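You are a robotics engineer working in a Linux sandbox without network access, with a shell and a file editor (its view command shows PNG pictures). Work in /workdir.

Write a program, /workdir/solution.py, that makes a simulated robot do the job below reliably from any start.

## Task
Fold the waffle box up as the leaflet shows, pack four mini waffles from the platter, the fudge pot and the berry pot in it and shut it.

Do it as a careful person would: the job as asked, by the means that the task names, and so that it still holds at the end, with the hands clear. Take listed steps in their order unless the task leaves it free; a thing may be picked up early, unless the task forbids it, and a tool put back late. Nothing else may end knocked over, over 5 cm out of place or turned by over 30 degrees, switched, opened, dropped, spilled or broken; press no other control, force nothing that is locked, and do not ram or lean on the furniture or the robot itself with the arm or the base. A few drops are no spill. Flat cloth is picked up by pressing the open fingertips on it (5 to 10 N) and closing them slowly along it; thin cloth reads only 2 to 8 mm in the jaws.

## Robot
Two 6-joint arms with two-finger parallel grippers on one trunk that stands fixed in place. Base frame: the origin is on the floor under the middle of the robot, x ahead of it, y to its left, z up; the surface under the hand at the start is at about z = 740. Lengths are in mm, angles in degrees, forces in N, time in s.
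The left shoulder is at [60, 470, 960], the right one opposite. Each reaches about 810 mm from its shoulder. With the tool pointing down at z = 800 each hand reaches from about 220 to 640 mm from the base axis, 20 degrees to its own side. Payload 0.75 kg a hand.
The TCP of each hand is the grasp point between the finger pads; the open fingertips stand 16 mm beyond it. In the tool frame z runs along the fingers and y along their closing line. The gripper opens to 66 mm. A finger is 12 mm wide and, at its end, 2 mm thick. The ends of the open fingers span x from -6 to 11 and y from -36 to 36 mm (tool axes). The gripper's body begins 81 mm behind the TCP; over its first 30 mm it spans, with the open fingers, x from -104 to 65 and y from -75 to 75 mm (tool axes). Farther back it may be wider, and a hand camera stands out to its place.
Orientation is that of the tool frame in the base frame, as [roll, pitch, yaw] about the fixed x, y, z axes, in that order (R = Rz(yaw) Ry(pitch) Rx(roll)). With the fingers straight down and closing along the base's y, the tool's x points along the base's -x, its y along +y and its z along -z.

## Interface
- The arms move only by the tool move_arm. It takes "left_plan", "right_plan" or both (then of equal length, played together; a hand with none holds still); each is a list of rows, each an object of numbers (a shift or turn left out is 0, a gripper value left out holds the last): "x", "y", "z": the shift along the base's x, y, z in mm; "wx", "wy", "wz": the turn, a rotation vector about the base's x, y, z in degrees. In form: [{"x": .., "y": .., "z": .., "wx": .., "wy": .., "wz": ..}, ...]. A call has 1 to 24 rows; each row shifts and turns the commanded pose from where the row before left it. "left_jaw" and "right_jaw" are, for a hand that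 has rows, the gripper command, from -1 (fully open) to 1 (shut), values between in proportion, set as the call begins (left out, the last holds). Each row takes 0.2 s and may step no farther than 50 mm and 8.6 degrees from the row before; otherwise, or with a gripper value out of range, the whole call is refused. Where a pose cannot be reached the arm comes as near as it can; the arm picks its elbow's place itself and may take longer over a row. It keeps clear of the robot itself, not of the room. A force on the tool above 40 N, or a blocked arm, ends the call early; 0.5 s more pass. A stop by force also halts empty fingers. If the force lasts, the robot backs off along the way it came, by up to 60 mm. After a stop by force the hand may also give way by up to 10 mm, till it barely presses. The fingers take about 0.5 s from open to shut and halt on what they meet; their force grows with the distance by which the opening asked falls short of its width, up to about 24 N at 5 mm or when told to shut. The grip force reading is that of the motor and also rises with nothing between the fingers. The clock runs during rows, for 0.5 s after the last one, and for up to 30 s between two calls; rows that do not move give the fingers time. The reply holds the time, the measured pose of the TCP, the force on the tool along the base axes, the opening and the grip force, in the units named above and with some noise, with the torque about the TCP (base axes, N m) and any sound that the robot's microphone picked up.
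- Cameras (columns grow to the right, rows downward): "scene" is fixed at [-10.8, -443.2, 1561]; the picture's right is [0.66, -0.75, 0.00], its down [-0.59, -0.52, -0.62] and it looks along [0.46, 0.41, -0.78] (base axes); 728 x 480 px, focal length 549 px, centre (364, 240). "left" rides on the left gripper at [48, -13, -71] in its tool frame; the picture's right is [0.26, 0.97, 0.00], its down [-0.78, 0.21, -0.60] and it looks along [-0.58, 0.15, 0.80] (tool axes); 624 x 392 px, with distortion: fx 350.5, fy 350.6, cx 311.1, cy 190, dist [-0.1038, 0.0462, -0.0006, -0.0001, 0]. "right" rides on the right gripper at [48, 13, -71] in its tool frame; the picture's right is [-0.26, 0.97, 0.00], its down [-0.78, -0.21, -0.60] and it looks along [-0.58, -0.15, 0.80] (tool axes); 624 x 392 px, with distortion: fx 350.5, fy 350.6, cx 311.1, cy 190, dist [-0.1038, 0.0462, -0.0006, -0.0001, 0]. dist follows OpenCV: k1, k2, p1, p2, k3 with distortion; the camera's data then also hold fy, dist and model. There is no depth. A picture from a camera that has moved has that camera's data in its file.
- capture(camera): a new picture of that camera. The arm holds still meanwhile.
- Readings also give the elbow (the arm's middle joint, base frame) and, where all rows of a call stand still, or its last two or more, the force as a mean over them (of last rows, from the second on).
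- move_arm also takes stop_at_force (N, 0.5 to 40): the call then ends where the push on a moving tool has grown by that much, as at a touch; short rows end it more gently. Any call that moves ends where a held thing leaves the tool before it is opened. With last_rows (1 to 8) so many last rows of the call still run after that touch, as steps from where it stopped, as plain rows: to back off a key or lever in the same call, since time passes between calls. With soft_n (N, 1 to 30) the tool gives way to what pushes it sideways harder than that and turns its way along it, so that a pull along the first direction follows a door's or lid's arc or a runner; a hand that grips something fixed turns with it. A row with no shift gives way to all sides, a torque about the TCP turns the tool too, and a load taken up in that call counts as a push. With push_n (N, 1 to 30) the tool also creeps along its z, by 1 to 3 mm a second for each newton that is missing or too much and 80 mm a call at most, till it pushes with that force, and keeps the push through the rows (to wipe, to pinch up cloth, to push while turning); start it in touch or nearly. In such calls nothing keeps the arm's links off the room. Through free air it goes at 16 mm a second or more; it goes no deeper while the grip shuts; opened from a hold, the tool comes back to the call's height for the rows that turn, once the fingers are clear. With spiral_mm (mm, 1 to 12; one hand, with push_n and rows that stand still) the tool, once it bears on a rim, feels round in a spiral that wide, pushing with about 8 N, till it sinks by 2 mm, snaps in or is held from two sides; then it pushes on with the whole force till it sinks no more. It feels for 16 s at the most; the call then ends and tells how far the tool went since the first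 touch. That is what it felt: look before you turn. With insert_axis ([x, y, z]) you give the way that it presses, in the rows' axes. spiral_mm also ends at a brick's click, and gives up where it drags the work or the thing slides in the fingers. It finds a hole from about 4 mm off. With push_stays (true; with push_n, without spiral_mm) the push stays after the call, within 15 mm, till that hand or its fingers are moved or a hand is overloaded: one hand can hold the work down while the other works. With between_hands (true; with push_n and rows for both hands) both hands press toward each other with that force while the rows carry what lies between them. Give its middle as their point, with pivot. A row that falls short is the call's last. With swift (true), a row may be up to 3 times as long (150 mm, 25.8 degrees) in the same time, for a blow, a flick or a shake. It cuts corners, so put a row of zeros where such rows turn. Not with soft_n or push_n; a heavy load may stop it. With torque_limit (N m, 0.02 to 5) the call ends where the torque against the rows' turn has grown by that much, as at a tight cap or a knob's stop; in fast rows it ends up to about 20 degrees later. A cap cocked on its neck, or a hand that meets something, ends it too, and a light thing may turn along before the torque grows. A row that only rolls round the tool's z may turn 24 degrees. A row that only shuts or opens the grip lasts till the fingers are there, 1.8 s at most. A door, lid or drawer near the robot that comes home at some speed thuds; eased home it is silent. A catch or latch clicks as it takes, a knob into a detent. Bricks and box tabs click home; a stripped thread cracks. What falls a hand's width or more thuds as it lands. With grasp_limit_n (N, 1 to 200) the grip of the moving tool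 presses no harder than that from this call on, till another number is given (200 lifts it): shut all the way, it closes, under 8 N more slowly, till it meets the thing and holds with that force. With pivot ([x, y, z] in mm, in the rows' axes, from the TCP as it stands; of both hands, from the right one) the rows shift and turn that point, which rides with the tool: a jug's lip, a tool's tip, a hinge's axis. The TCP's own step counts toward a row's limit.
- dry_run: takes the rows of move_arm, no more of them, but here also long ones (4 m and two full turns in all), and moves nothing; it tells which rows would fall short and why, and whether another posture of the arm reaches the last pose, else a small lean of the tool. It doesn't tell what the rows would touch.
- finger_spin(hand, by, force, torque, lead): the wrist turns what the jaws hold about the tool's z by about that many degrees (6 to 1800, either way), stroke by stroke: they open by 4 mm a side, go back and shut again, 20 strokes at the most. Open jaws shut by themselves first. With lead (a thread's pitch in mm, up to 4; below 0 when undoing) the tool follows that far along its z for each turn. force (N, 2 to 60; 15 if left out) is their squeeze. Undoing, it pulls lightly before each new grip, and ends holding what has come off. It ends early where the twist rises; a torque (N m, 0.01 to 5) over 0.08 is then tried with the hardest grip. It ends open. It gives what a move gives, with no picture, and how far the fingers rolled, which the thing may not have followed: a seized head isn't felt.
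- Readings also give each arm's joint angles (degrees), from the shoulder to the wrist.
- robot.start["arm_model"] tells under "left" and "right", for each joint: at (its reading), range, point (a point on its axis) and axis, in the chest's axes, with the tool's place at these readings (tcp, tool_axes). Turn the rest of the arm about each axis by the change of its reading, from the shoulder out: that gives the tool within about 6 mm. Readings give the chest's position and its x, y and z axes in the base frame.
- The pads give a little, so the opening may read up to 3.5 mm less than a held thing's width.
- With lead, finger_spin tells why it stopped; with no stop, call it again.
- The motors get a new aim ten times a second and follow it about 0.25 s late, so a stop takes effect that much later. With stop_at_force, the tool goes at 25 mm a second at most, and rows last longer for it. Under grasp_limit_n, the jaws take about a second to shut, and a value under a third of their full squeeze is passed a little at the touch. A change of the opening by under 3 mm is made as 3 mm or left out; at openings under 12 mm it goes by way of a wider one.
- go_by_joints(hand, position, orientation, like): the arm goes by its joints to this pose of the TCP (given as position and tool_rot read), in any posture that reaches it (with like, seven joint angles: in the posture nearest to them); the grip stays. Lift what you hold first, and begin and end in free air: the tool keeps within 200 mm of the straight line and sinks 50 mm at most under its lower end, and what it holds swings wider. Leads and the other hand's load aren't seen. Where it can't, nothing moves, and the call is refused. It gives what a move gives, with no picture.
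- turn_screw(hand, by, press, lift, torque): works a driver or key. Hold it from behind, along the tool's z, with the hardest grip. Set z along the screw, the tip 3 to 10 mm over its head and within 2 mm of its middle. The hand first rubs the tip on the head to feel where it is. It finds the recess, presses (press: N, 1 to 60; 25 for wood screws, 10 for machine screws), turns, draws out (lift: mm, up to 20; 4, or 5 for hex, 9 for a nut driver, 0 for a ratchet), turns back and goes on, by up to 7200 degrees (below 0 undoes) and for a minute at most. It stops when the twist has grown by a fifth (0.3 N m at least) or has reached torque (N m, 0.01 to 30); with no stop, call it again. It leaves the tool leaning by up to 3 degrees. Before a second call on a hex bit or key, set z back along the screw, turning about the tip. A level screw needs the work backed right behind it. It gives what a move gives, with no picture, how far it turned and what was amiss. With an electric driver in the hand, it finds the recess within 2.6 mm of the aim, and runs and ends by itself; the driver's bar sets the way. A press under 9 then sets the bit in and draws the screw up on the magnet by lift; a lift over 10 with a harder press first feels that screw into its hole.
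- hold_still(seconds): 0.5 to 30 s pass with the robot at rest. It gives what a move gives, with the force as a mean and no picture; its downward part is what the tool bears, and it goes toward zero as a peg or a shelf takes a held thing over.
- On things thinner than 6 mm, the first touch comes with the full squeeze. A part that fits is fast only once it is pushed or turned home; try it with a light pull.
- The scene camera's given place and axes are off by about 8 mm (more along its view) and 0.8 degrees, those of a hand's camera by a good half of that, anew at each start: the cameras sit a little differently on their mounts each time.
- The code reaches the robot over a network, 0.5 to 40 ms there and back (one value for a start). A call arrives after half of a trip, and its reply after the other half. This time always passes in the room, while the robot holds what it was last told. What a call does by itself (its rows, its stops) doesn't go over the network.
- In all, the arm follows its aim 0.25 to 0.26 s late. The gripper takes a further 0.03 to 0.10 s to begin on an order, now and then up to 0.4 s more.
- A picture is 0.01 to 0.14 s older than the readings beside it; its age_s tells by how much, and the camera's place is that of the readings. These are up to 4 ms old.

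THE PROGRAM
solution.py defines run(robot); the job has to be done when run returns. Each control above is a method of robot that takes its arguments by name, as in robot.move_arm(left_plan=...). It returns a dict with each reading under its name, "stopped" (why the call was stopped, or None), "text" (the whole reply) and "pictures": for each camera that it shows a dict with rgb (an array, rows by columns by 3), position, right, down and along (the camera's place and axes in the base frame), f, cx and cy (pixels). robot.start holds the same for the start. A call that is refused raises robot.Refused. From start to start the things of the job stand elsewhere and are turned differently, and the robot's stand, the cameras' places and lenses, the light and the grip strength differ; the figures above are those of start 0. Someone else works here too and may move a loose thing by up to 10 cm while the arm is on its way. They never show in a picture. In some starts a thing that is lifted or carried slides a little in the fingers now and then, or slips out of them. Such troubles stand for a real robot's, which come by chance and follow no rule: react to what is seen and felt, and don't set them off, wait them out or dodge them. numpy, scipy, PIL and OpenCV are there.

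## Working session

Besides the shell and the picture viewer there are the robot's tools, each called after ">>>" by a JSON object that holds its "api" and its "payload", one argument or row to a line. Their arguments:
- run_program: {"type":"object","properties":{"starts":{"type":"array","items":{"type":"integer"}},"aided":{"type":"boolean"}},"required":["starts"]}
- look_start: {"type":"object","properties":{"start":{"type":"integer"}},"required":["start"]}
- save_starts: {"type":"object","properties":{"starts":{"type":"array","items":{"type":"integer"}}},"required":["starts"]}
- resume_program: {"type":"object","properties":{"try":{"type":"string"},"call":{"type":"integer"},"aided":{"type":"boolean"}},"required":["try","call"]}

Start 0 reads:
t: 0.0
left_position: [350.6, 28.0, 974.3]
left_tool_rot: [179.2, -0.7, 179.7]
left_contact_force: [0.0, 0.4, -1.2]
left_moment: [-0.03, -0.03, 0.04]
left_finger_gap: 66.1
left_finger_force: 0.1
left_joint angles: [56.6, 38.3, 0.0, 48.7, 0.1, 94.1, 56.3]
left_elbow: [188.0, 276.0, 1157.7]
right_position: [368.4, -417.5, 1021.0]
right_tool_rot: [-179.8, -0.7, -179.9]
right_contact_force: [2.1, 0.1, -0.3]
right_moment: [-0.03, 0.0, -0.01]
right_finger_gap: 66.1
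right_finger_force: 0.0
right_joint angles: [9.7, -7.7, 0.0, 106.3, -0.1, 82.2, 9.6]
right_elbow: [78.0, -467.2, 1265.1]
chest position: [0.2, 0.1, 959.9]
chest axes: [[1.0, 0.0, 0.0], [0.0, 1.0, 0.0], [0.0, 0.0, 1.0]]
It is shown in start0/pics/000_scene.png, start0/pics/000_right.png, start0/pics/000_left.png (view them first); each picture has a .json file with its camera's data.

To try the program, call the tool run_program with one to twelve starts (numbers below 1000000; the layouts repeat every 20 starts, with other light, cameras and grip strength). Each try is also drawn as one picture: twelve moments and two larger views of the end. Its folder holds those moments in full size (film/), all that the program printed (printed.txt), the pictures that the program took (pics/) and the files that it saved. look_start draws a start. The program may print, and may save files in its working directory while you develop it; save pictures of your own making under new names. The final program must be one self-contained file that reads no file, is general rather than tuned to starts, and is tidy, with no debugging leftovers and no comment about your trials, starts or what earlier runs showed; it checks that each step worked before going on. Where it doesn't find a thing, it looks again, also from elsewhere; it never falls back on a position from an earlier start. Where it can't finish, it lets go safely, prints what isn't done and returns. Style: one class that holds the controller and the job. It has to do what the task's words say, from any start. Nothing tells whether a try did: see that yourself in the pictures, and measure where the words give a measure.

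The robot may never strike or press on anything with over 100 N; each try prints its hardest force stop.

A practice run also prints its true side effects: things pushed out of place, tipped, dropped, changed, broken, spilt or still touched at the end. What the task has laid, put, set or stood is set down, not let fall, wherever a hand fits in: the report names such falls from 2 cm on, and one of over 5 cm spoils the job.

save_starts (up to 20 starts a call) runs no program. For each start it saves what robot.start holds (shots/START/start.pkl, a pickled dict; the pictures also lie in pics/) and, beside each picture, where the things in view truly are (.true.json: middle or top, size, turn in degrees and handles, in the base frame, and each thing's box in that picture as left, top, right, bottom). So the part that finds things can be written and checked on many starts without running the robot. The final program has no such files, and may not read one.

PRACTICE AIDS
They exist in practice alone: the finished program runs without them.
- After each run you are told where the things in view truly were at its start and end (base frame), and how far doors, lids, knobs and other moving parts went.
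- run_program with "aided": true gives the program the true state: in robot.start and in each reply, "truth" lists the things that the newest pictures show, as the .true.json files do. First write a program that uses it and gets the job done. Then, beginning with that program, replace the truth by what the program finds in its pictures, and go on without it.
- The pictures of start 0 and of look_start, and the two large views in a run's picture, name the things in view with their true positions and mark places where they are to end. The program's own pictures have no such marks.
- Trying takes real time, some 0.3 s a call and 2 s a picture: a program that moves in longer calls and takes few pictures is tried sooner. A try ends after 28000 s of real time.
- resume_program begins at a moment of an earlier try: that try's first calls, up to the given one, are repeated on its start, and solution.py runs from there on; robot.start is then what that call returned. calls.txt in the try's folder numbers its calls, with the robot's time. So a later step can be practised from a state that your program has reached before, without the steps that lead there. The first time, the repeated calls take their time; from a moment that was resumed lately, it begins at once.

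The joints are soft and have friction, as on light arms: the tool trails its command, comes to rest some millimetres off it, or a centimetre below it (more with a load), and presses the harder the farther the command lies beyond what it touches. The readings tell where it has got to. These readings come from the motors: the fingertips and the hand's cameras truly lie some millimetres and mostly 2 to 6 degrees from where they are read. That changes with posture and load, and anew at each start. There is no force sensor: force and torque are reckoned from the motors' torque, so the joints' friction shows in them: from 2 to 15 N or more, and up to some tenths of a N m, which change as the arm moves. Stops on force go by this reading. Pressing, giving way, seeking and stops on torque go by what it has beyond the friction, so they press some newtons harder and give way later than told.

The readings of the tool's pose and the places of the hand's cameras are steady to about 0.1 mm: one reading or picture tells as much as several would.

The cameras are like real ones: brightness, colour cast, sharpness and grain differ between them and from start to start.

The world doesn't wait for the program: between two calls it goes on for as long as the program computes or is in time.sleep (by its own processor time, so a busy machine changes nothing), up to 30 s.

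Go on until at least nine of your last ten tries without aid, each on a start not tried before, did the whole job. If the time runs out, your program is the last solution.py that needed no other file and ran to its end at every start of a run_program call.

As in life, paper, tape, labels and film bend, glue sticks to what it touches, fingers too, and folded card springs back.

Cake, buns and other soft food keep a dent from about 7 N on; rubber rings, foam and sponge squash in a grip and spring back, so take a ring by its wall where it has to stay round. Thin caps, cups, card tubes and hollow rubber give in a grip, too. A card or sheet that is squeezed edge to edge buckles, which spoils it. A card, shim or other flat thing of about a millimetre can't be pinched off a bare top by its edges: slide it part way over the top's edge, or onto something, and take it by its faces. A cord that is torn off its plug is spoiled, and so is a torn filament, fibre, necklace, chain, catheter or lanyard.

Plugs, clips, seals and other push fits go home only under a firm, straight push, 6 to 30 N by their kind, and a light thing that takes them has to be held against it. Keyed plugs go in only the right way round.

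```bash
cd /workdir; ls -laR . | head -60; nproc; free -g; python3 -c "import sys; print(sys.version)"; python3 -c "import cv2, scipy, numpy, PIL; print(cv2.__version__, scipy.__version__, numpy.__version__, PIL.__version__)"
```

```text
.:
total 16
drwxr-xr-x  4 agent agent 4096 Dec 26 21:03 .
drwxr-xr-x 22 root  root  4096 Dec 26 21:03 ..
drwxr-xr-x  2 agent agent 4096 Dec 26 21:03 pics
drwxr-xr-x  3 agent agent 4096 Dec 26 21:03 start0

./pics:
total 8
drwxr-xr-x 2 agent agent 4096 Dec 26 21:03 .
drwxr-xr-x 4 agent agent 4096 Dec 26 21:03 ..

./start0:
total 12
drwxr-xr-x 3 agent agent 4096 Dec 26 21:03 .
drwxr-xr-x 4 agent agent 4096 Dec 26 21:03 ..
drwxr-xr-x 2 agent agent 4096 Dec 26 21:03 pics

./start0/pics:
total 1144
drwxr-xr-x 2 agent agent   4096 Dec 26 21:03 .
drwxr-xr-x 3 agent agent   4096 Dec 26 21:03 ..
-rw-r--r-- 1 agent agent    275 Jan  1  1970 000_left.json
-rw-r--r-- 1 agent agent 376222 Jan  1  1970 000_left.png
-rw-r--r-- 1 agent agent    278 Jan  1  1970 000_right.json
-rw-r--r-- 1 agent agent 301880 Jan  1  1970 000_right.png
-rw-r--r-- 1 agent agent    196 Jan  1  1970 000_scene.json
-rw-r--r-- 1 agent agent 468632 Jan  1  1970 000_scene.png
2
               total        used        free      shared  buff/cache   available
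Mem:               3           0           3           0           0           3
Swap:              0           0           0
3.13.15 (main, Aug  5 2026, 12:25:43) [GCC 15.3.0]
4.12.0 1.16.1 2.3.5 12.3.0
```

View /workdir/start0/pics/000_scene.png

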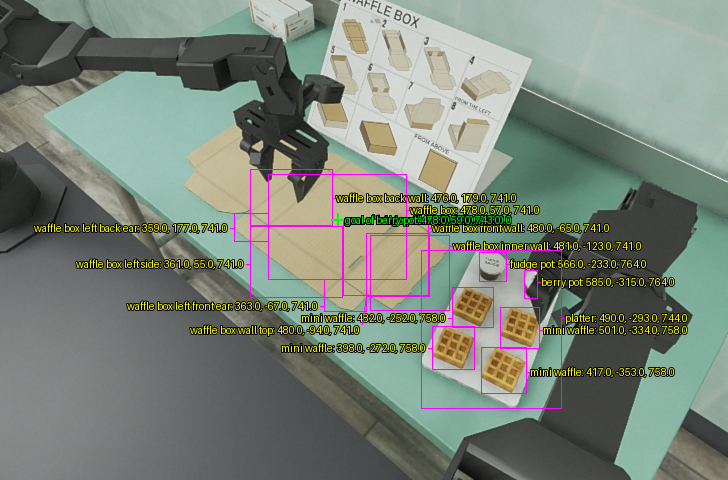

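View /workdir/start0/pics/000_right.png

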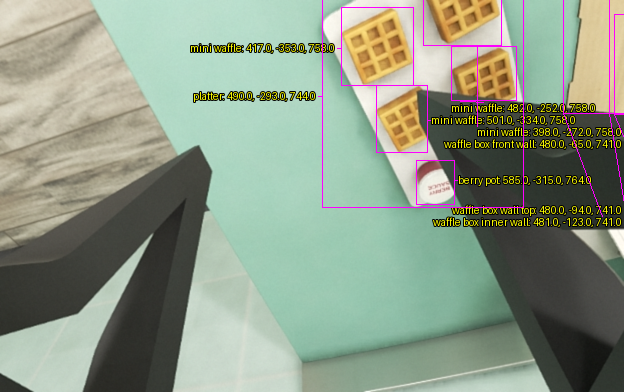

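View /workdir/start0/pics/000_left.png

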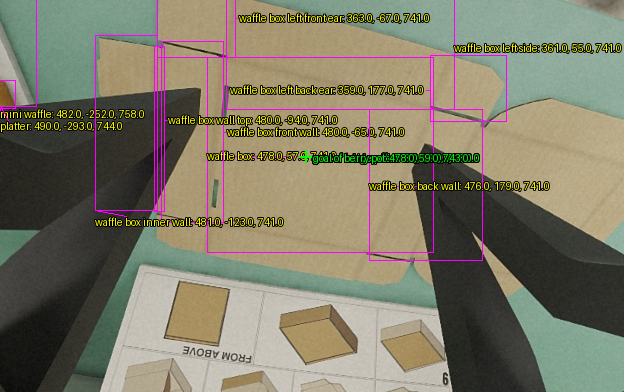

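>>> {"api": "save_starts", "payload": {
  "starts": [0,1,2,3,4,5,6,7,8,9,10,11,12,13,14,15,16,17,18,19]
}}

```text
shots/0: start.pkl, pics/000_scene.true.json, pics/000_right.true.json, pics/000_left.true.json
shots/1: start.pkl, pics/000_scene.true.json, pics/000_right.true.json, pics/000_left.true.json
shots/2: start.pkl, pics/000_scene.true.json, pics/000_right.true.json, pics/000_left.true.json
shots/3: start.pkl, pics/000_scene.true.json, pics/000_right.true.json, pics/000_left.true.json
shots/4: start.pkl, pics/000_scene.true.json, pics/000_right.true.json, pics/000_left.true.json
shots/5: start.pkl, pics/000_scene.true.json, pics/000_right.true.json, pics/000_left.true.json
shots/6: start.pkl, pics/000_scene.true.json, pics/000_right.true.json, pics/000_left.true.json
shots/7: start.pkl, pics/000_scene.true.json, pics/000_right.true.json, pics/000_left.true.json
shots/8: start.pkl, pics/000_scene.true.json, pics/000_right.true.json, pics/000_left.true.json
shots/9: start.pkl, pics/000_scene.true.json, pics/000_right.true.json, pics/000_left.true.json
shots/10: start.pkl, pics/000_scene.true.json, pics/000_right.true.json, pics/000_left.true.json
shots/11: start.pkl, pics/000_scene.true.json, pics/000_right.true.json, pics/000_left.true.json
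shots/12: start.pkl, pics/000_scene.true.json, pics/000_right.true.json, pics/000_left.true.json
shots/13: start.pkl, pics/000_scene.true.json, pics/000_right.true.json, pics/000_left.true.json
shots/14: start.pkl, pics/000_scene.true.json, pics/000_right.true.json, pics/000_left.true.json
shots/15: start.pkl, pics/000_scene.true.json, pics/000_right.true.json, pics/000_left.true.json
shots/16: start.pkl, pics/000_scene.true.json, pics/000_right.true.json, pics/000_left.true.json
shots/17: start.pkl, pics/000_scene.true.json, pics/000_right.true.json, pics/000_left.true.json
shots/18: start.pkl, pics/000_scene.true.json, pics/000_right.true.json, pics/000_left.true.json
shots/19: start.pkl, pics/000_scene.true.json, pics/000_right.true.json, pics/000_left.true.json
```

```bash
cd /workdir; cat start0/pics/*.json; ls -R shots | head -30
```

```text
{"position": [303.5, 14.8, 1046.1], "right": [-0.2493, 0.9683, 0.0162], "down": [0.7838, 0.1919, 0.5905], "along": [0.5688, 0.1599, -0.8068], "f": 350.5, "cx": 311.1, "cy": 190.0, "fy": 350.6, "dist": [-0.1038, 0.0462, -0.0006, -0.0001, 0], "model": "radial", "age_s": 0.016}{"position": [320.7, -404.7, 1092.0], "right": [0.256, 0.9666, -0.0066], "down": [0.7827, -0.2032, 0.5883], "along": [0.5674, -0.1557, -0.8086], "f": 350.5, "cx": 311.1, "cy": 190.0, "fy": 350.6, "dist": [-0.1038, 0.0462, -0.0006, -0.0001, 0], "model": "radial", "age_s": 0.014}{"position": [-10.8, -443.2, 1561.0], "right": [0.6628, -0.7488, 0.0], "down": [-0.5877, -0.5202, -0.6196], "along": [0.464, 0.4107, -0.7849], "f": 549.3, "cx": 364.0, "cy": 240.0, "age_s": 0.065}shots:
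0
1
10
11
12
13
14
15
16
17
18
19
2
3
4
5
6
7
8
9

shots/0:
pics
start.pkl

shots/0/pics:
000_left.json
000_left.png
000_left.true.json
```

```bash
cd /workdir; cat shots/0/pics/000_scene.true.json; echo; python3 -c "
import pickle
d=pickle.load(open('shots/0/start.pkl','rb'))
for k,v in d.items():
    if k=='pictures':
        for c,p in v.items(): print(c,{kk:(vv if kk!='rgb' else vv.shape) for kk,vv in p.items()})
    else: print(k,':',v)
"
```

```text
{"time_s": 0.0, "things": [{"name": "waffle box", "centre": [478.0, 57.0, 741.0], "size": [183.0, 193.0, 3.0], "yaw": 1.0, "tilt": 0, "foot_top_z": [740.0, 743.0], "box": [268, 174, 406, 279]}, {"name": "mini waffle", "centre": [482.0, -252.0, 758.0], "size": [52.0, 52.0, 20.0], "yaw": -79.0, "tilt": 0, "foot_top_z": [748.0, 768.0], "box": [452, 287, 493, 327]}, {"name": "waffle box inside", "top": [478.0, 59.0, 743.0], "size": [156.0, 156.0], "yaw": 1.0}, {"name": "mini waffle", "centre": [417.0, -353.0, 758.0], "size": [52.0, 52.0, 20.0], "yaw": -80.0, "tilt": 0, "foot_top_z": [748.0, 768.0], "box": [481, 347, 526, 393]}, {"name": "mini waffle", "centre": [501.0, -334.0, 758.0], "size": [52.0, 52.0, 20.0], "yaw": -74.0, "tilt": 0, "foot_top_z": [748.0, 768.0], "box": [500, 307, 539, 348]}, {"name": "mini waffle", "centre": [398.0, -272.0, 758.0], "size": [52.0, 52.0, 20.0], "yaw": -75.0, "tilt": 0, "foot_top_z": [748.0, 768.0], "box": [432, 326, 474, 369]}, {"name": "fudge pot", "centre": [566.0, -233.0, 764.0], "size": [46.0, 46.0, 32.0], "yaw": -68.0, "tilt": 0, "foot_top_z": [748.0, 780.0], "box": [479, 252, 506, 281]}, {"name": "berry pot", "centre": [585.0, -315.0, 764.0], "size": [46.0, 46.0, 32.0], "yaw": -88.0, "tilt": 0, "foot_top_z": [748.0, 780.0], "box": [524, 270, 537, 298]}, {"name": "waffle box left side",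 "centre": [361.0, 55.0, 741.0], "moves": "turns", "axis": [-0.02, 1.0, 0.0], "pivot": [386.0, 55.0, 741.0], "now": 0.0, "shut_open": [90.0, 0.0], "box": [250, 226, 342, 297]}, {"name": "waffle box left front ear", "centre": [363.0, -67.0, 741.0], "handles": [[373.0, -90.0, 741.0]], "moves": "turns", "axis": [-1.0, -0.02, 0.0], "pivot": [362.0, -38.0, 741.0], "now": -0.0, "shut_open": [90.0, 0.0], "box": [324, 279, 366, 311]}, {"name": "waffle box left back ear", "centre": [359.0, 177.0, 741.0], "handles": [[369.0, 199.0, 741.0]], "moves": "turns", "axis": [1.0, 0.02, 0.0], "pivot": [359.0, 148.0, 741.0], "now": 0.0, "shut_open": [90.0, 0.0], "box": [234, 213, 268, 241]}, {"name": "waffle box front wall", "centre": [480.0, -65.0, 741.0], "moves": "turns", "axis": [-1.0, -0.02, 0.0], "pivot": [480.0, -40.0, 741.0], "now": -0.0, "shut_open": [90.0, 0.0], "box": [343, 219, 428, 295]}, {"name": "waffle box wall top", "centre": [480.0, -94.0, 741.0], "moves": "turns", "axis": [-1.0, -0.02, 0.0], "pivot": [480.0, -91.0, 741.0], "now": -0.0, "shut_open": [90.0, 0.0], "box": [366, 233, 429, 296]}, {"name": "waffle box back wall", "centre": [476.0, 179.0, 741.0], "moves": "turns", "axis": [1.0, 0.02, 0.0], "pivot": [476.0, 154.0, 741.0], "now": -0.0, "shut_open": [90.0, 0.0], "box": [250, 169, 332, 225]}, {"name": "waffle box inner wall", "centre": [481.0, -123.0, 741.0], "handles": [[481.0, -140.0, 741.0]], "moves": "turns", "axis": [-1.0, -0.02, 0.0], "pivot": [480.0, -97.0, 741.0], "now": 0.0, "shut_open": [90.0, 0.0], "box": [370, 235, 449, 310]}, {"name": "platter", "centre": [490.0, -293.0, 744.0], "size": [160.0, 260.0, 8.0], "yaw": -77.0, "tilt": 0, "foot_top_z": [740.0, 748.0], "box": [421, 250, 561, 408]}]}
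stopped : None
text : t: 0.0
left_position: [350.6, 28.0, 974.3]
left_tool_rot: [179.2, -0.7, 179.7]
left_contact_force: [0.0, 0.4, -1.2]
left_moment: [-0.03, -0.03, 0.04]
left_finger_gap: 66.1
left_finger_force: 0.1
left_joint angles: [56.6, 38.3, 0.0, 48.7, 0.1, 94.1, 56.3]
left_elbow: [188.0, 276.0, 1157.7]
right_position: [368.4, -417.5, 1021.0]
right_tool_rot: [-179.8, -0.7, -179.9]
right_contact_force: [2.1, 0.1, -0.3]
right_moment: [-0.03, 0.0, -0.01]
right_finger_gap: 66.1
right_finger_force: 0.0
right_joint angles: [9.7, -7.7, 0.0, 106.3, -0.1, 82.2, 9.6]
right_elbow: [78.0, -467.2, 1265.1]
chest position: [0.2, 0.1, 959.9]
chest axes: [[1.0, 0.0, 0.0], [0.0, 1.0, 0.0], [0.0, 0.0, 1.0]]
t : 0.0
left_position : [350.6, 28.0, 974.3]
left_tool_rot : [179.2, -0.7, 179.7]
left_contact_force : [0.0, 0.4, -1.2]
left_moment : [-0.03, -0.03, 0.04]
left_finger_gap : 66.1
left_finger_force : 0.1
left_joint angles : [56.6, 38.3, 0.0, 48.7, 0.1, 94.1, 56.3]
left_elbow : [188.0, 276.0, 1157.7]
right_position : [368.4, -417.5, 1021.0]
right_tool_rot : [-179.8, -0.7, -179.9]
right_contact_force : [2.1, 0.1, -0.3]
right_moment : [-0.03, 0.0, -0.01]
right_finger_gap : 66.1
right_finger_force : 0.0
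right_joint angles : [9.7, -7.7, 0.0, 106.3, -0.1, 82.2, 9.6]
right_elbow : [78.0, -467.2, 1265.1]
chest position : [0.2, 0.1, 959.9]
chest axes : [[1.0, 0.0, 0.0], [0.0, 1.0, 0.0], [0.0, 0.0, 1.0]]
scene {'position': array([ -10.8, -443.2, 1561. ]), 'right': array([ 0.6628, -0.7488,  0.    ]), 'down': array([-0.5877, -0.5202, -0.6196]), 'along': array([ 0.464 ,  0.4107, -0.7849]), 'f': 549.3, 'cx': 364.0, 'cy': 240.0, 'age_s': 0.065, 'rgb': (480, 728, 3)}
right {'position': array([ 320.7, -404.7, 1092. ]), 'right': array([ 0.256 ,  0.9666, -0.0066]), 'down': array([ 0.7827, -0.2032,  0.5883]), 'along': array([ 0.5674, -0.1557, -0.8086]), 'f': 350.5, 'cx': 311.1, 'cy': 190.0, 'fy': 350.6, 'dist': array([-1.038e-01,  4.620e-02, -6.000e-04, -1.000e-04,  0.000e+00]), 'model': 'radial', 'age_s': 0.014, 'rgb': (392, 624, 3)}
left {'position': array([ 303.5,   14.8, 1046.1]), 'right': array([-0.2493,  0.9683,  0.0162]), 'down': array([0.7838, 0.1919, 0.5905]), 'along': array([ 0.5688,  0.1599, -0.8068]), 'f': 350.5, 'cx': 311.1, 'cy': 190.0, 'fy': 350.6, 'dist': array([-1.038e-01,  4.620e-02, -6.000e-04, -1.000e-04,  0.000e+00]), 'model': 'radial', 'age_s': 0.016, 'rgb': (392, 624, 3)}
arm_model : {'left': {'at': [56.63, 38.34, 0.0, 48.65, 0.14, 94.05, 56.28], 'range': [[-175.0, 175.0], [-104.0, 70.0], [0.0, 0.0], [2.0, 178.0], [-175.0, 175.0], [-105.0, 126.0], [-175.0, 175.0]], 'point': [[60.0, 470.0, -48.0], [60.0, 470.0, 0.0], [60.0, 470.0, 0.0], [188.0, 275.6, 198.4], [297.9, 108.8, 208.9], [352.8, 25.4, 214.1], [351.6, 26.8, 109.4]], 'axis': [[0.0, 0.0, -1.0], [0.8351, 0.55, 0.0], [0.0, 0.0, 0.0], [0.8351, 0.55, 0.0], [-0.5493, 0.834, -0.0525], [0.8352, 0.5499, -0.0025], [0.0121, -0.0138, 0.9998]], 'slides': [False, False, False, False, False, False, False], 'tcp': [350.5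, 28.1, 14.4], 'tool_axes': [[-0.9999, 0.0053, 0.0114], [0.0055, 0.9999, 0.0137], [-0.0113, 0.0138, -0.9998]]}, 'right': {'at': [9.69, -7.72, 0.0, 106.26, -0.09, 82.2, 9.58], 'range': [[-175.0, 175.0], [-104.0, 70.0], [0.0, 0.0], [2.0, 178.0], [-175.0, 175.0], [-105.0, 126.0], [-175.0, 175.0]], 'point': [[60.0, -470.0, -48.0], [60.0, -470.0, 0.0], [60.0, -470.0, 0.0], [78.4, -466.9, 305.3], [273.4, -433.5, 275.6], [370.9, -416.9, 260.7], [369.6, -417.3, 156.0]], 'axis': [[0.0, 0.0, 1.0], [-0.1684, 0.9857, 0.0], [0.0, 0.0, 0.0], [-0.1684, 0.9857, 0.0], [0.9748, 0.1665, -0.1485], [-0.1686, 0.9857, -0.0016], [-0.0124, -0.0037, -0.9999]], 'slides': [False, False, False, False, False, False, False], 'tcp': [368.5, -417.6, 61.0], 'tool_axes': [[-0.9999, -0.0014, 0.0116], [-0.0015, 1.0, -0.0037], [-0.0116, -0.0037, -0.9999]]}}
```

View /workdir/shots/0/pics/000_scene.png

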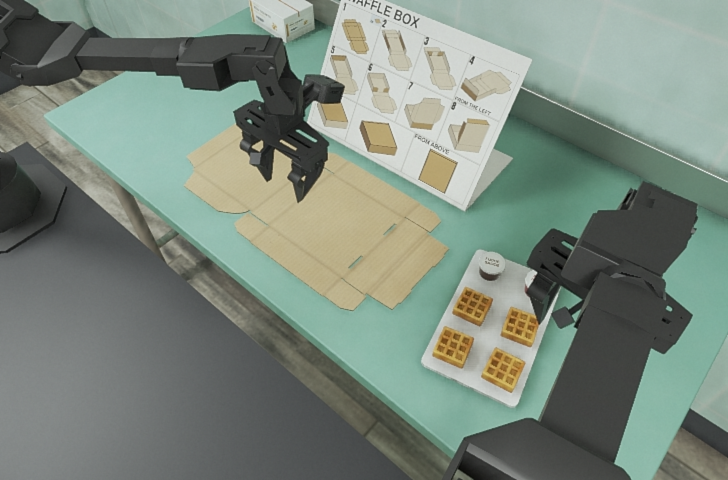

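```bash
cd /workdir; python3 -c "
from PIL import Image
import numpy as np
for k in range(2):
    W=Image.new('RGB',(728*3,480*4))
    for i in range(12):
        s=k*12+i
        if s>=20: break
        W.paste(Image.open(f'shots/{s}/pics/000_scene.png'),((i%3)*728,(i//3)*480))
    W.save(f'/tmp/all{k}.png')
import json
for s in range(20):
    names={}
    for c in ['scene','left','right']:
        for t in json.load(open(f'shots/{s}/pics/000_{c}.true.json'))['things']:
            names[(t['name'],tuple(t.get('centre',t.get('top'))))]=t
    print('---',s)
    for (n,c),t in names.items():
        if n in('waffle box','platter','fudge pot','berry pot','mini waffle') or 'waffle box' not in n: print(n,c,t.get('size'),t.get('yaw'))
"
```

```text
--- 0
waffle box (478.0, 57.0, 741.0) [183.0, 193.0, 3.0] 1.0
mini waffle (482.0, -252.0, 758.0) [52.0, 52.0, 20.0] -79.0
mini waffle (417.0, -353.0, 758.0) [52.0, 52.0, 20.0] -80.0
mini waffle (501.0, -334.0, 758.0) [52.0, 52.0, 20.0] -74.0
mini waffle (398.0, -272.0, 758.0) [52.0, 52.0, 20.0] -75.0
fudge pot (566.0, -233.0, 764.0) [46.0, 46.0, 32.0] -68.0
berry pot (585.0, -315.0, 764.0) [46.0, 46.0, 32.0] -88.0
platter (490.0, -293.0, 744.0) [160.0, 260.0, 8.0] -77.0
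--- 1
waffle box (486.0, 53.0, 741.0) [183.0, 193.0, 3.0] -7.0
mini waffle (416.0, -368.0, 758.0) [52.0, 52.0, 20.0] -79.0
mini waffle (479.0, -266.0, 758.0) [52.0, 52.0, 20.0] -78.0
mini waffle (499.0, -348.0, 758.0) [52.0, 52.0, 20.0] -73.0
mini waffle (395.0, -287.0, 758.0) [52.0, 52.0, 20.0] -74.0
fudge pot (562.0, -245.0, 764.0) [46.0, 46.0, 32.0] -67.0
berry pot (582.0, -327.0, 764.0) [46.0, 46.0, 32.0] -87.0
platter (488.0, -307.0, 744.0) [160.0, 260.0, 8.0] -76.0
--- 2
waffle box (441.0, 104.0, 741.0) [183.0, 193.0, 3.0] -8.0
mini waffle (466.0, -248.0, 758.0) [52.0, 52.0, 20.0] -94.0
mini waffle (378.0, -329.0, 758.0) [52.0, 52.0, 20.0] -95.0
mini waffle (464.0, -332.0, 758.0) [52.0, 52.0, 20.0] -89.0
mini waffle (381.0, -245.0, 758.0) [52.0, 52.0, 20.0] -90.0
fudge pot (552.0, -251.0, 764.0) [46.0, 46.0, 32.0] -83.0
berry pot (550.0, -335.0, 764.0) [46.0, 46.0, 32.0] -103.0
platter (464.0, -290.0, 744.0) [160.0, 260.0, 8.0] -92.0
--- 3
waffle box (473.0, 55.0, 741.0) [183.0, 193.0, 3.0] -14.0
mini waffle (399.0, -221.0, 758.0) [52.0, 52.0, 20.0] -96.0
mini waffle (387.0, -305.0, 758.0) [52.0, 52.0, 20.0] -101.0
mini waffle (472.0, -317.0, 758.0) [52.0, 52.0, 20.0] -95.0
mini waffle (484.0, -234.0, 758.0) [52.0, 52.0, 20.0] -100.0
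fudge pot (569.0, -246.0, 764.0) [46.0, 46.0, 32.0] -89.0
berry pot (557.0, -329.0, 764.0) [46.0, 46.0, 32.0] -109.0
platter (477.0, -275.0, 744.0) [160.0, 260.0, 8.0] -98.0
--- 4
waffle box (448.0, 82.0, 741.0) [183.0, 193.0, 3.0] -8.0
mini waffle (487.0, -230.0, 758.0) [52.0, 52.0, 20.0] -97.0
mini waffle (393.0, -305.0, 758.0) [52.0, 52.0, 20.0] -98.0
mini waffle (401.0, -221.0, 758.0) [52.0, 52.0, 20.0] -93.0
mini waffle (479.0, -313.0, 758.0) [52.0, 52.0, 20.0] -92.0
fudge pot (573.0, -238.0, 764.0) [46.0, 46.0, 32.0] -86.0
berry pot (565.0, -321.0, 764.0) [46.0, 46.0, 32.0] -106.0
platter (482.0, -271.0, 744.0) [160.0, 260.0, 8.0] -95.0
--- 5
waffle box (456.0, 29.0, 741.0) [183.0, 193.0, 3.0] -1.0
mini waffle (456.0, -351.0, 758.0) [52.0, 52.0, 20.0] -71.0
mini waffle (433.0, -270.0, 758.0) [52.0, 52.0, 20.0] -76.0
mini waffle (373.0, -375.0, 758.0) [52.0, 52.0, 20.0] -77.0
mini waffle (350.0, -294.0, 758.0) [52.0, 52.0, 20.0] -72.0
fudge pot (516.0, -247.0, 764.0) [46.0, 46.0, 32.0] -65.0
berry pot (539.0, -327.0, 764.0) [46.0, 46.0, 32.0] -85.0
platter (443.0, -311.0, 744.0) [160.0, 260.0, 8.0] -74.0
--- 6
waffle box (442.0, 42.0, 741.0) [183.0, 193.0, 3.0] -23.0
mini waffle (461.0, -344.0, 758.0) [52.0, 52.0, 20.0] -81.0
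mini waffle (376.0, -353.0, 758.0) [52.0, 52.0, 20.0] -87.0
mini waffle (452.0, -260.0, 758.0) [52.0, 52.0, 20.0] -86.0
mini waffle (366.0, -270.0, 758.0) [52.0, 52.0, 20.0] -82.0
fudge pot (537.0, -251.0, 764.0) [46.0, 46.0, 32.0] -75.0
berry pot (547.0, -334.0, 764.0) [46.0, 46.0, 32.0] -95.0
platter (456.0, -302.0, 744.0) [160.0, 260.0, 8.0] -84.0
--- 7
waffle box (439.0, 25.0, 741.0) [183.0, 193.0, 3.0] 20.0
mini waffle (343.0, -276.0, 758.0) [52.0, 52.0, 20.0] -80.0
mini waffle (355.0, -359.0, 758.0) [52.0, 52.0, 20.0] -85.0
mini waffle (440.0, -347.0, 758.0) [52.0, 52.0, 20.0] -79.0
mini waffle (428.0, -264.0, 758.0) [52.0, 52.0, 20.0] -84.0
fudge pot (513.0, -252.0, 764.0) [46.0, 46.0, 32.0] -73.0
berry pot (525.0, -335.0, 764.0) [46.0, 46.0, 32.0] -93.0
platter (433.0, -306.0, 744.0) [160.0, 260.0, 8.0] -82.0
--- 8
waffle box (460.0, 90.0, 741.0) [183.0, 193.0, 3.0] -9.0
mini waffle (465.0, -321.0, 758.0) [52.0, 52.0, 20.0] -88.0
mini waffle (381.0, -235.0, 758.0) [52.0, 52.0, 20.0] -89.0
mini waffle (379.0, -319.0, 758.0) [52.0, 52.0, 20.0] -94.0
mini waffle (467.0, -237.0, 758.0) [52.0, 52.0, 20.0] -93.0
fudge pot (553.0, -238.0, 764.0) [46.0, 46.0, 32.0] -82.0
berry pot (551.0, -322.0, 764.0) [46.0, 46.0, 32.0] -102.0
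platter (465.0, -279.0, 744.0) [160.0, 260.0, 8.0] -91.0
--- 9
waffle box (380.0, 55.0, 741.0) [183.0, 193.0, 3.0] -30.0
mini waffle (431.0, -255.0, 758.0) [52.0, 52.0, 20.0] -86.0
mini waffle (345.0, -264.0, 758.0) [52.0, 52.0, 20.0] -82.0
mini waffle (354.0, -348.0, 758.0) [52.0, 52.0, 20.0] -87.0
mini waffle (439.0, -339.0, 758.0) [52.0, 52.0, 20.0] -81.0
fudge pot (516.0, -246.0, 764.0) [46.0, 46.0, 32.0] -75.0
berry pot (525.0, -330.0, 764.0) [46.0, 46.0, 32.0] -95.0
platter (434.0, -297.0, 744.0) [160.0, 260.0, 8.0] -84.0
--- 10
waffle box (459.0, 1.0, 741.0) [183.0, 193.0, 3.0] 1.0
mini waffle (436.0, -268.0, 758.0) [52.0, 52.0, 20.0] -99.0
mini waffle (340.0, -340.0, 758.0) [52.0, 52.0, 20.0] -100.0
mini waffle (351.0, -257.0, 758.0) [52.0, 52.0, 20.0] -95.0
mini waffle (425.0, -351.0, 758.0) [52.0, 52.0, 20.0] -94.0
fudge pot (521.0, -279.0, 764.0) [46.0, 46.0, 32.0] -88.0
berry pot (511.0, -362.0, 764.0) [46.0, 46.0, 32.0] -108.0
platter (430.0, -309.0, 744.0) [160.0, 260.0, 8.0] -97.0
--- 11
waffle box (412.0, 48.0, 741.0) [183.0, 193.0, 3.0] -7.0
mini waffle (353.0, -316.0, 758.0) [52.0, 52.0, 20.0] -101.0
mini waffle (449.0, -245.0, 758.0) [52.0, 52.0, 20.0] -100.0
mini waffle (438.0, -328.0, 758.0) [52.0, 52.0, 20.0] -95.0
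mini waffle (364.0, -233.0, 758.0) [52.0, 52.0, 20.0] -96.0
fudge pot (535.0, -256.0, 764.0) [46.0, 46.0, 32.0] -89.0
berry pot (523.0, -339.0, 764.0) [46.0, 46.0, 32.0] -109.0
platter (443.0, -286.0, 744.0) [160.0, 260.0, 8.0] -98.0
--- 12
waffle box (449.0, 68.0, 741.0) [183.0, 193.0, 3.0] -27.0
mini waffle (426.0, -326.0, 758.0) [52.0, 52.0, 20.0] -93.0
mini waffle (341.0, -316.0, 758.0) [52.0, 52.0, 20.0] -99.0
mini waffle (350.0, -233.0, 758.0) [52.0, 52.0, 20.0] -94.0
mini waffle (435.0, -242.0, 758.0) [52.0, 52.0, 20.0] -98.0
fudge pot (521.0, -252.0, 764.0) [46.0, 46.0, 32.0] -87.0
berry pot (512.0, -335.0, 764.0) [46.0, 46.0, 32.0] -107.0
platter (430.0, -284.0, 744.0) [160.0, 260.0, 8.0] -96.0
--- 13
waffle box (448.0, 97.0, 741.0) [183.0, 193.0, 3.0] -8.0
mini waffle (378.0, -224.0, 758.0) [52.0, 52.0, 20.0] -106.0
mini waffle (460.0, -250.0, 758.0) [52.0, 52.0, 20.0] -110.0
mini waffle (352.0, -304.0, 758.0) [52.0, 52.0, 20.0] -111.0
mini waffle (434.0, -330.0, 758.0) [52.0, 52.0, 20.0] -105.0
fudge pot (542.0, -277.0, 764.0) [46.0, 46.0, 32.0] -99.0
berry pot (516.0, -357.0, 764.0) [46.0, 46.0, 32.0] -119.0
platter (446.0, -290.0, 744.0) [160.0, 260.0, 8.0] -108.0
--- 14
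waffle box (436.0, 101.0, 741.0) [183.0, 193.0, 3.0] -7.0
mini waffle (437.0, -352.0, 758.0) [52.0, 52.0, 20.0] -81.0
mini waffle (521.0, -334.0, 758.0) [52.0, 52.0, 20.0] -75.0
mini waffle (419.0, -270.0, 758.0) [52.0, 52.0, 20.0] -76.0
mini waffle (503.0, -252.0, 758.0) [52.0, 52.0, 20.0] -80.0
fudge pot (587.0, -234.0, 764.0) [46.0, 46.0, 32.0] -69.0
berry pot (605.0, -316.0, 764.0) [46.0, 46.0, 32.0] -89.0
platter (511.0, -293.0, 744.0) [160.0, 260.0, 8.0] -78.0
--- 15
waffle box (442.0, 75.0, 741.0) [183.0, 193.0, 3.0] 2.0
mini waffle (392.0, -329.0, 758.0) [52.0, 52.0, 20.0] -98.0
mini waffle (477.0, -337.0, 758.0) [52.0, 52.0, 20.0] -92.0
mini waffle (399.0, -245.0, 758.0) [52.0, 52.0, 20.0] -93.0
mini waffle (485.0, -253.0, 758.0) [52.0, 52.0, 20.0] -97.0
fudge pot (571.0, -261.0, 764.0) [46.0, 46.0, 32.0] -86.0
berry pot (563.0, -345.0, 764.0) [46.0, 46.0, 32.0] -106.0
platter (480.0, -295.0, 744.0) [160.0, 260.0, 8.0] -95.0
--- 16
waffle box (414.0, 75.0, 741.0) [183.0, 193.0, 3.0] -21.0
mini waffle (528.0, -243.0, 758.0) [52.0, 52.0, 20.0] -101.0
mini waffle (443.0, -230.0, 758.0) [52.0, 52.0, 20.0] -97.0
mini waffle (431.0, -313.0, 758.0) [52.0, 52.0, 20.0] -102.0
mini waffle (516.0, -326.0, 758.0) [52.0, 52.0, 20.0] -96.0
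fudge pot (613.0, -256.0, 764.0) [46.0, 46.0, 32.0] -90.0
berry pot (601.0, -339.0, 764.0) [46.0, 46.0, 32.0] -110.0
platter (521.0, -285.0, 744.0) [160.0, 260.0, 8.0] -99.0
--- 17
waffle box (410.0, 70.0, 741.0) [183.0, 193.0, 3.0] 1.0
mini waffle (436.0, -335.0, 758.0) [52.0, 52.0, 20.0] -104.0
mini waffle (379.0, -229.0, 758.0) [52.0, 52.0, 20.0] -105.0
mini waffle (461.0, -254.0, 758.0) [52.0, 52.0, 20.0] -109.0
mini waffle (354.0, -309.0, 758.0) [52.0, 52.0, 20.0] -110.0
fudge pot (543.0, -280.0, 764.0) [46.0, 46.0, 32.0] -98.0
berry pot (518.0, -360.0, 764.0) [46.0, 46.0, 32.0] -118.0
platter (448.0, -294.0, 744.0) [160.0, 260.0, 8.0] -107.0
--- 18
waffle box (483.0, 41.0, 741.0) [183.0, 193.0, 3.0] -2.0
mini waffle (468.0, -339.0, 758.0) [52.0, 52.0, 20.0] -79.0
mini waffle (455.0, -256.0, 758.0) [52.0, 52.0, 20.0] -84.0
mini waffle (370.0, -268.0, 758.0) [52.0, 52.0, 20.0] -80.0
mini waffle (383.0, -351.0, 758.0) [52.0, 52.0, 20.0] -85.0
fudge pot (541.0, -243.0, 764.0) [46.0, 46.0, 32.0] -73.0
berry pot (553.0, -326.0, 764.0) [46.0, 46.0, 32.0] -93.0
platter (461.0, -297.0, 744.0) [160.0, 260.0, 8.0] -82.0
--- 19
waffle box (451.0, 22.0, 741.0) [183.0, 193.0, 3.0] -5.0
mini waffle (465.0, -320.0, 758.0) [52.0, 52.0, 20.0] -80.0
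mini waffle (379.0, -331.0, 758.0) [52.0, 52.0, 20.0] -86.0
mini waffle (455.0, -237.0, 758.0) [52.0, 52.0, 20.0] -85.0
mini waffle (369.0, -247.0, 758.0) [52.0, 52.0, 20.0] -81.0
fudge pot (540.0, -227.0, 764.0) [46.0, 46.0, 32.0] -74.0
berry pot (550.0, -310.0, 764.0) [46.0, 46.0, 32.0] -94.0
```

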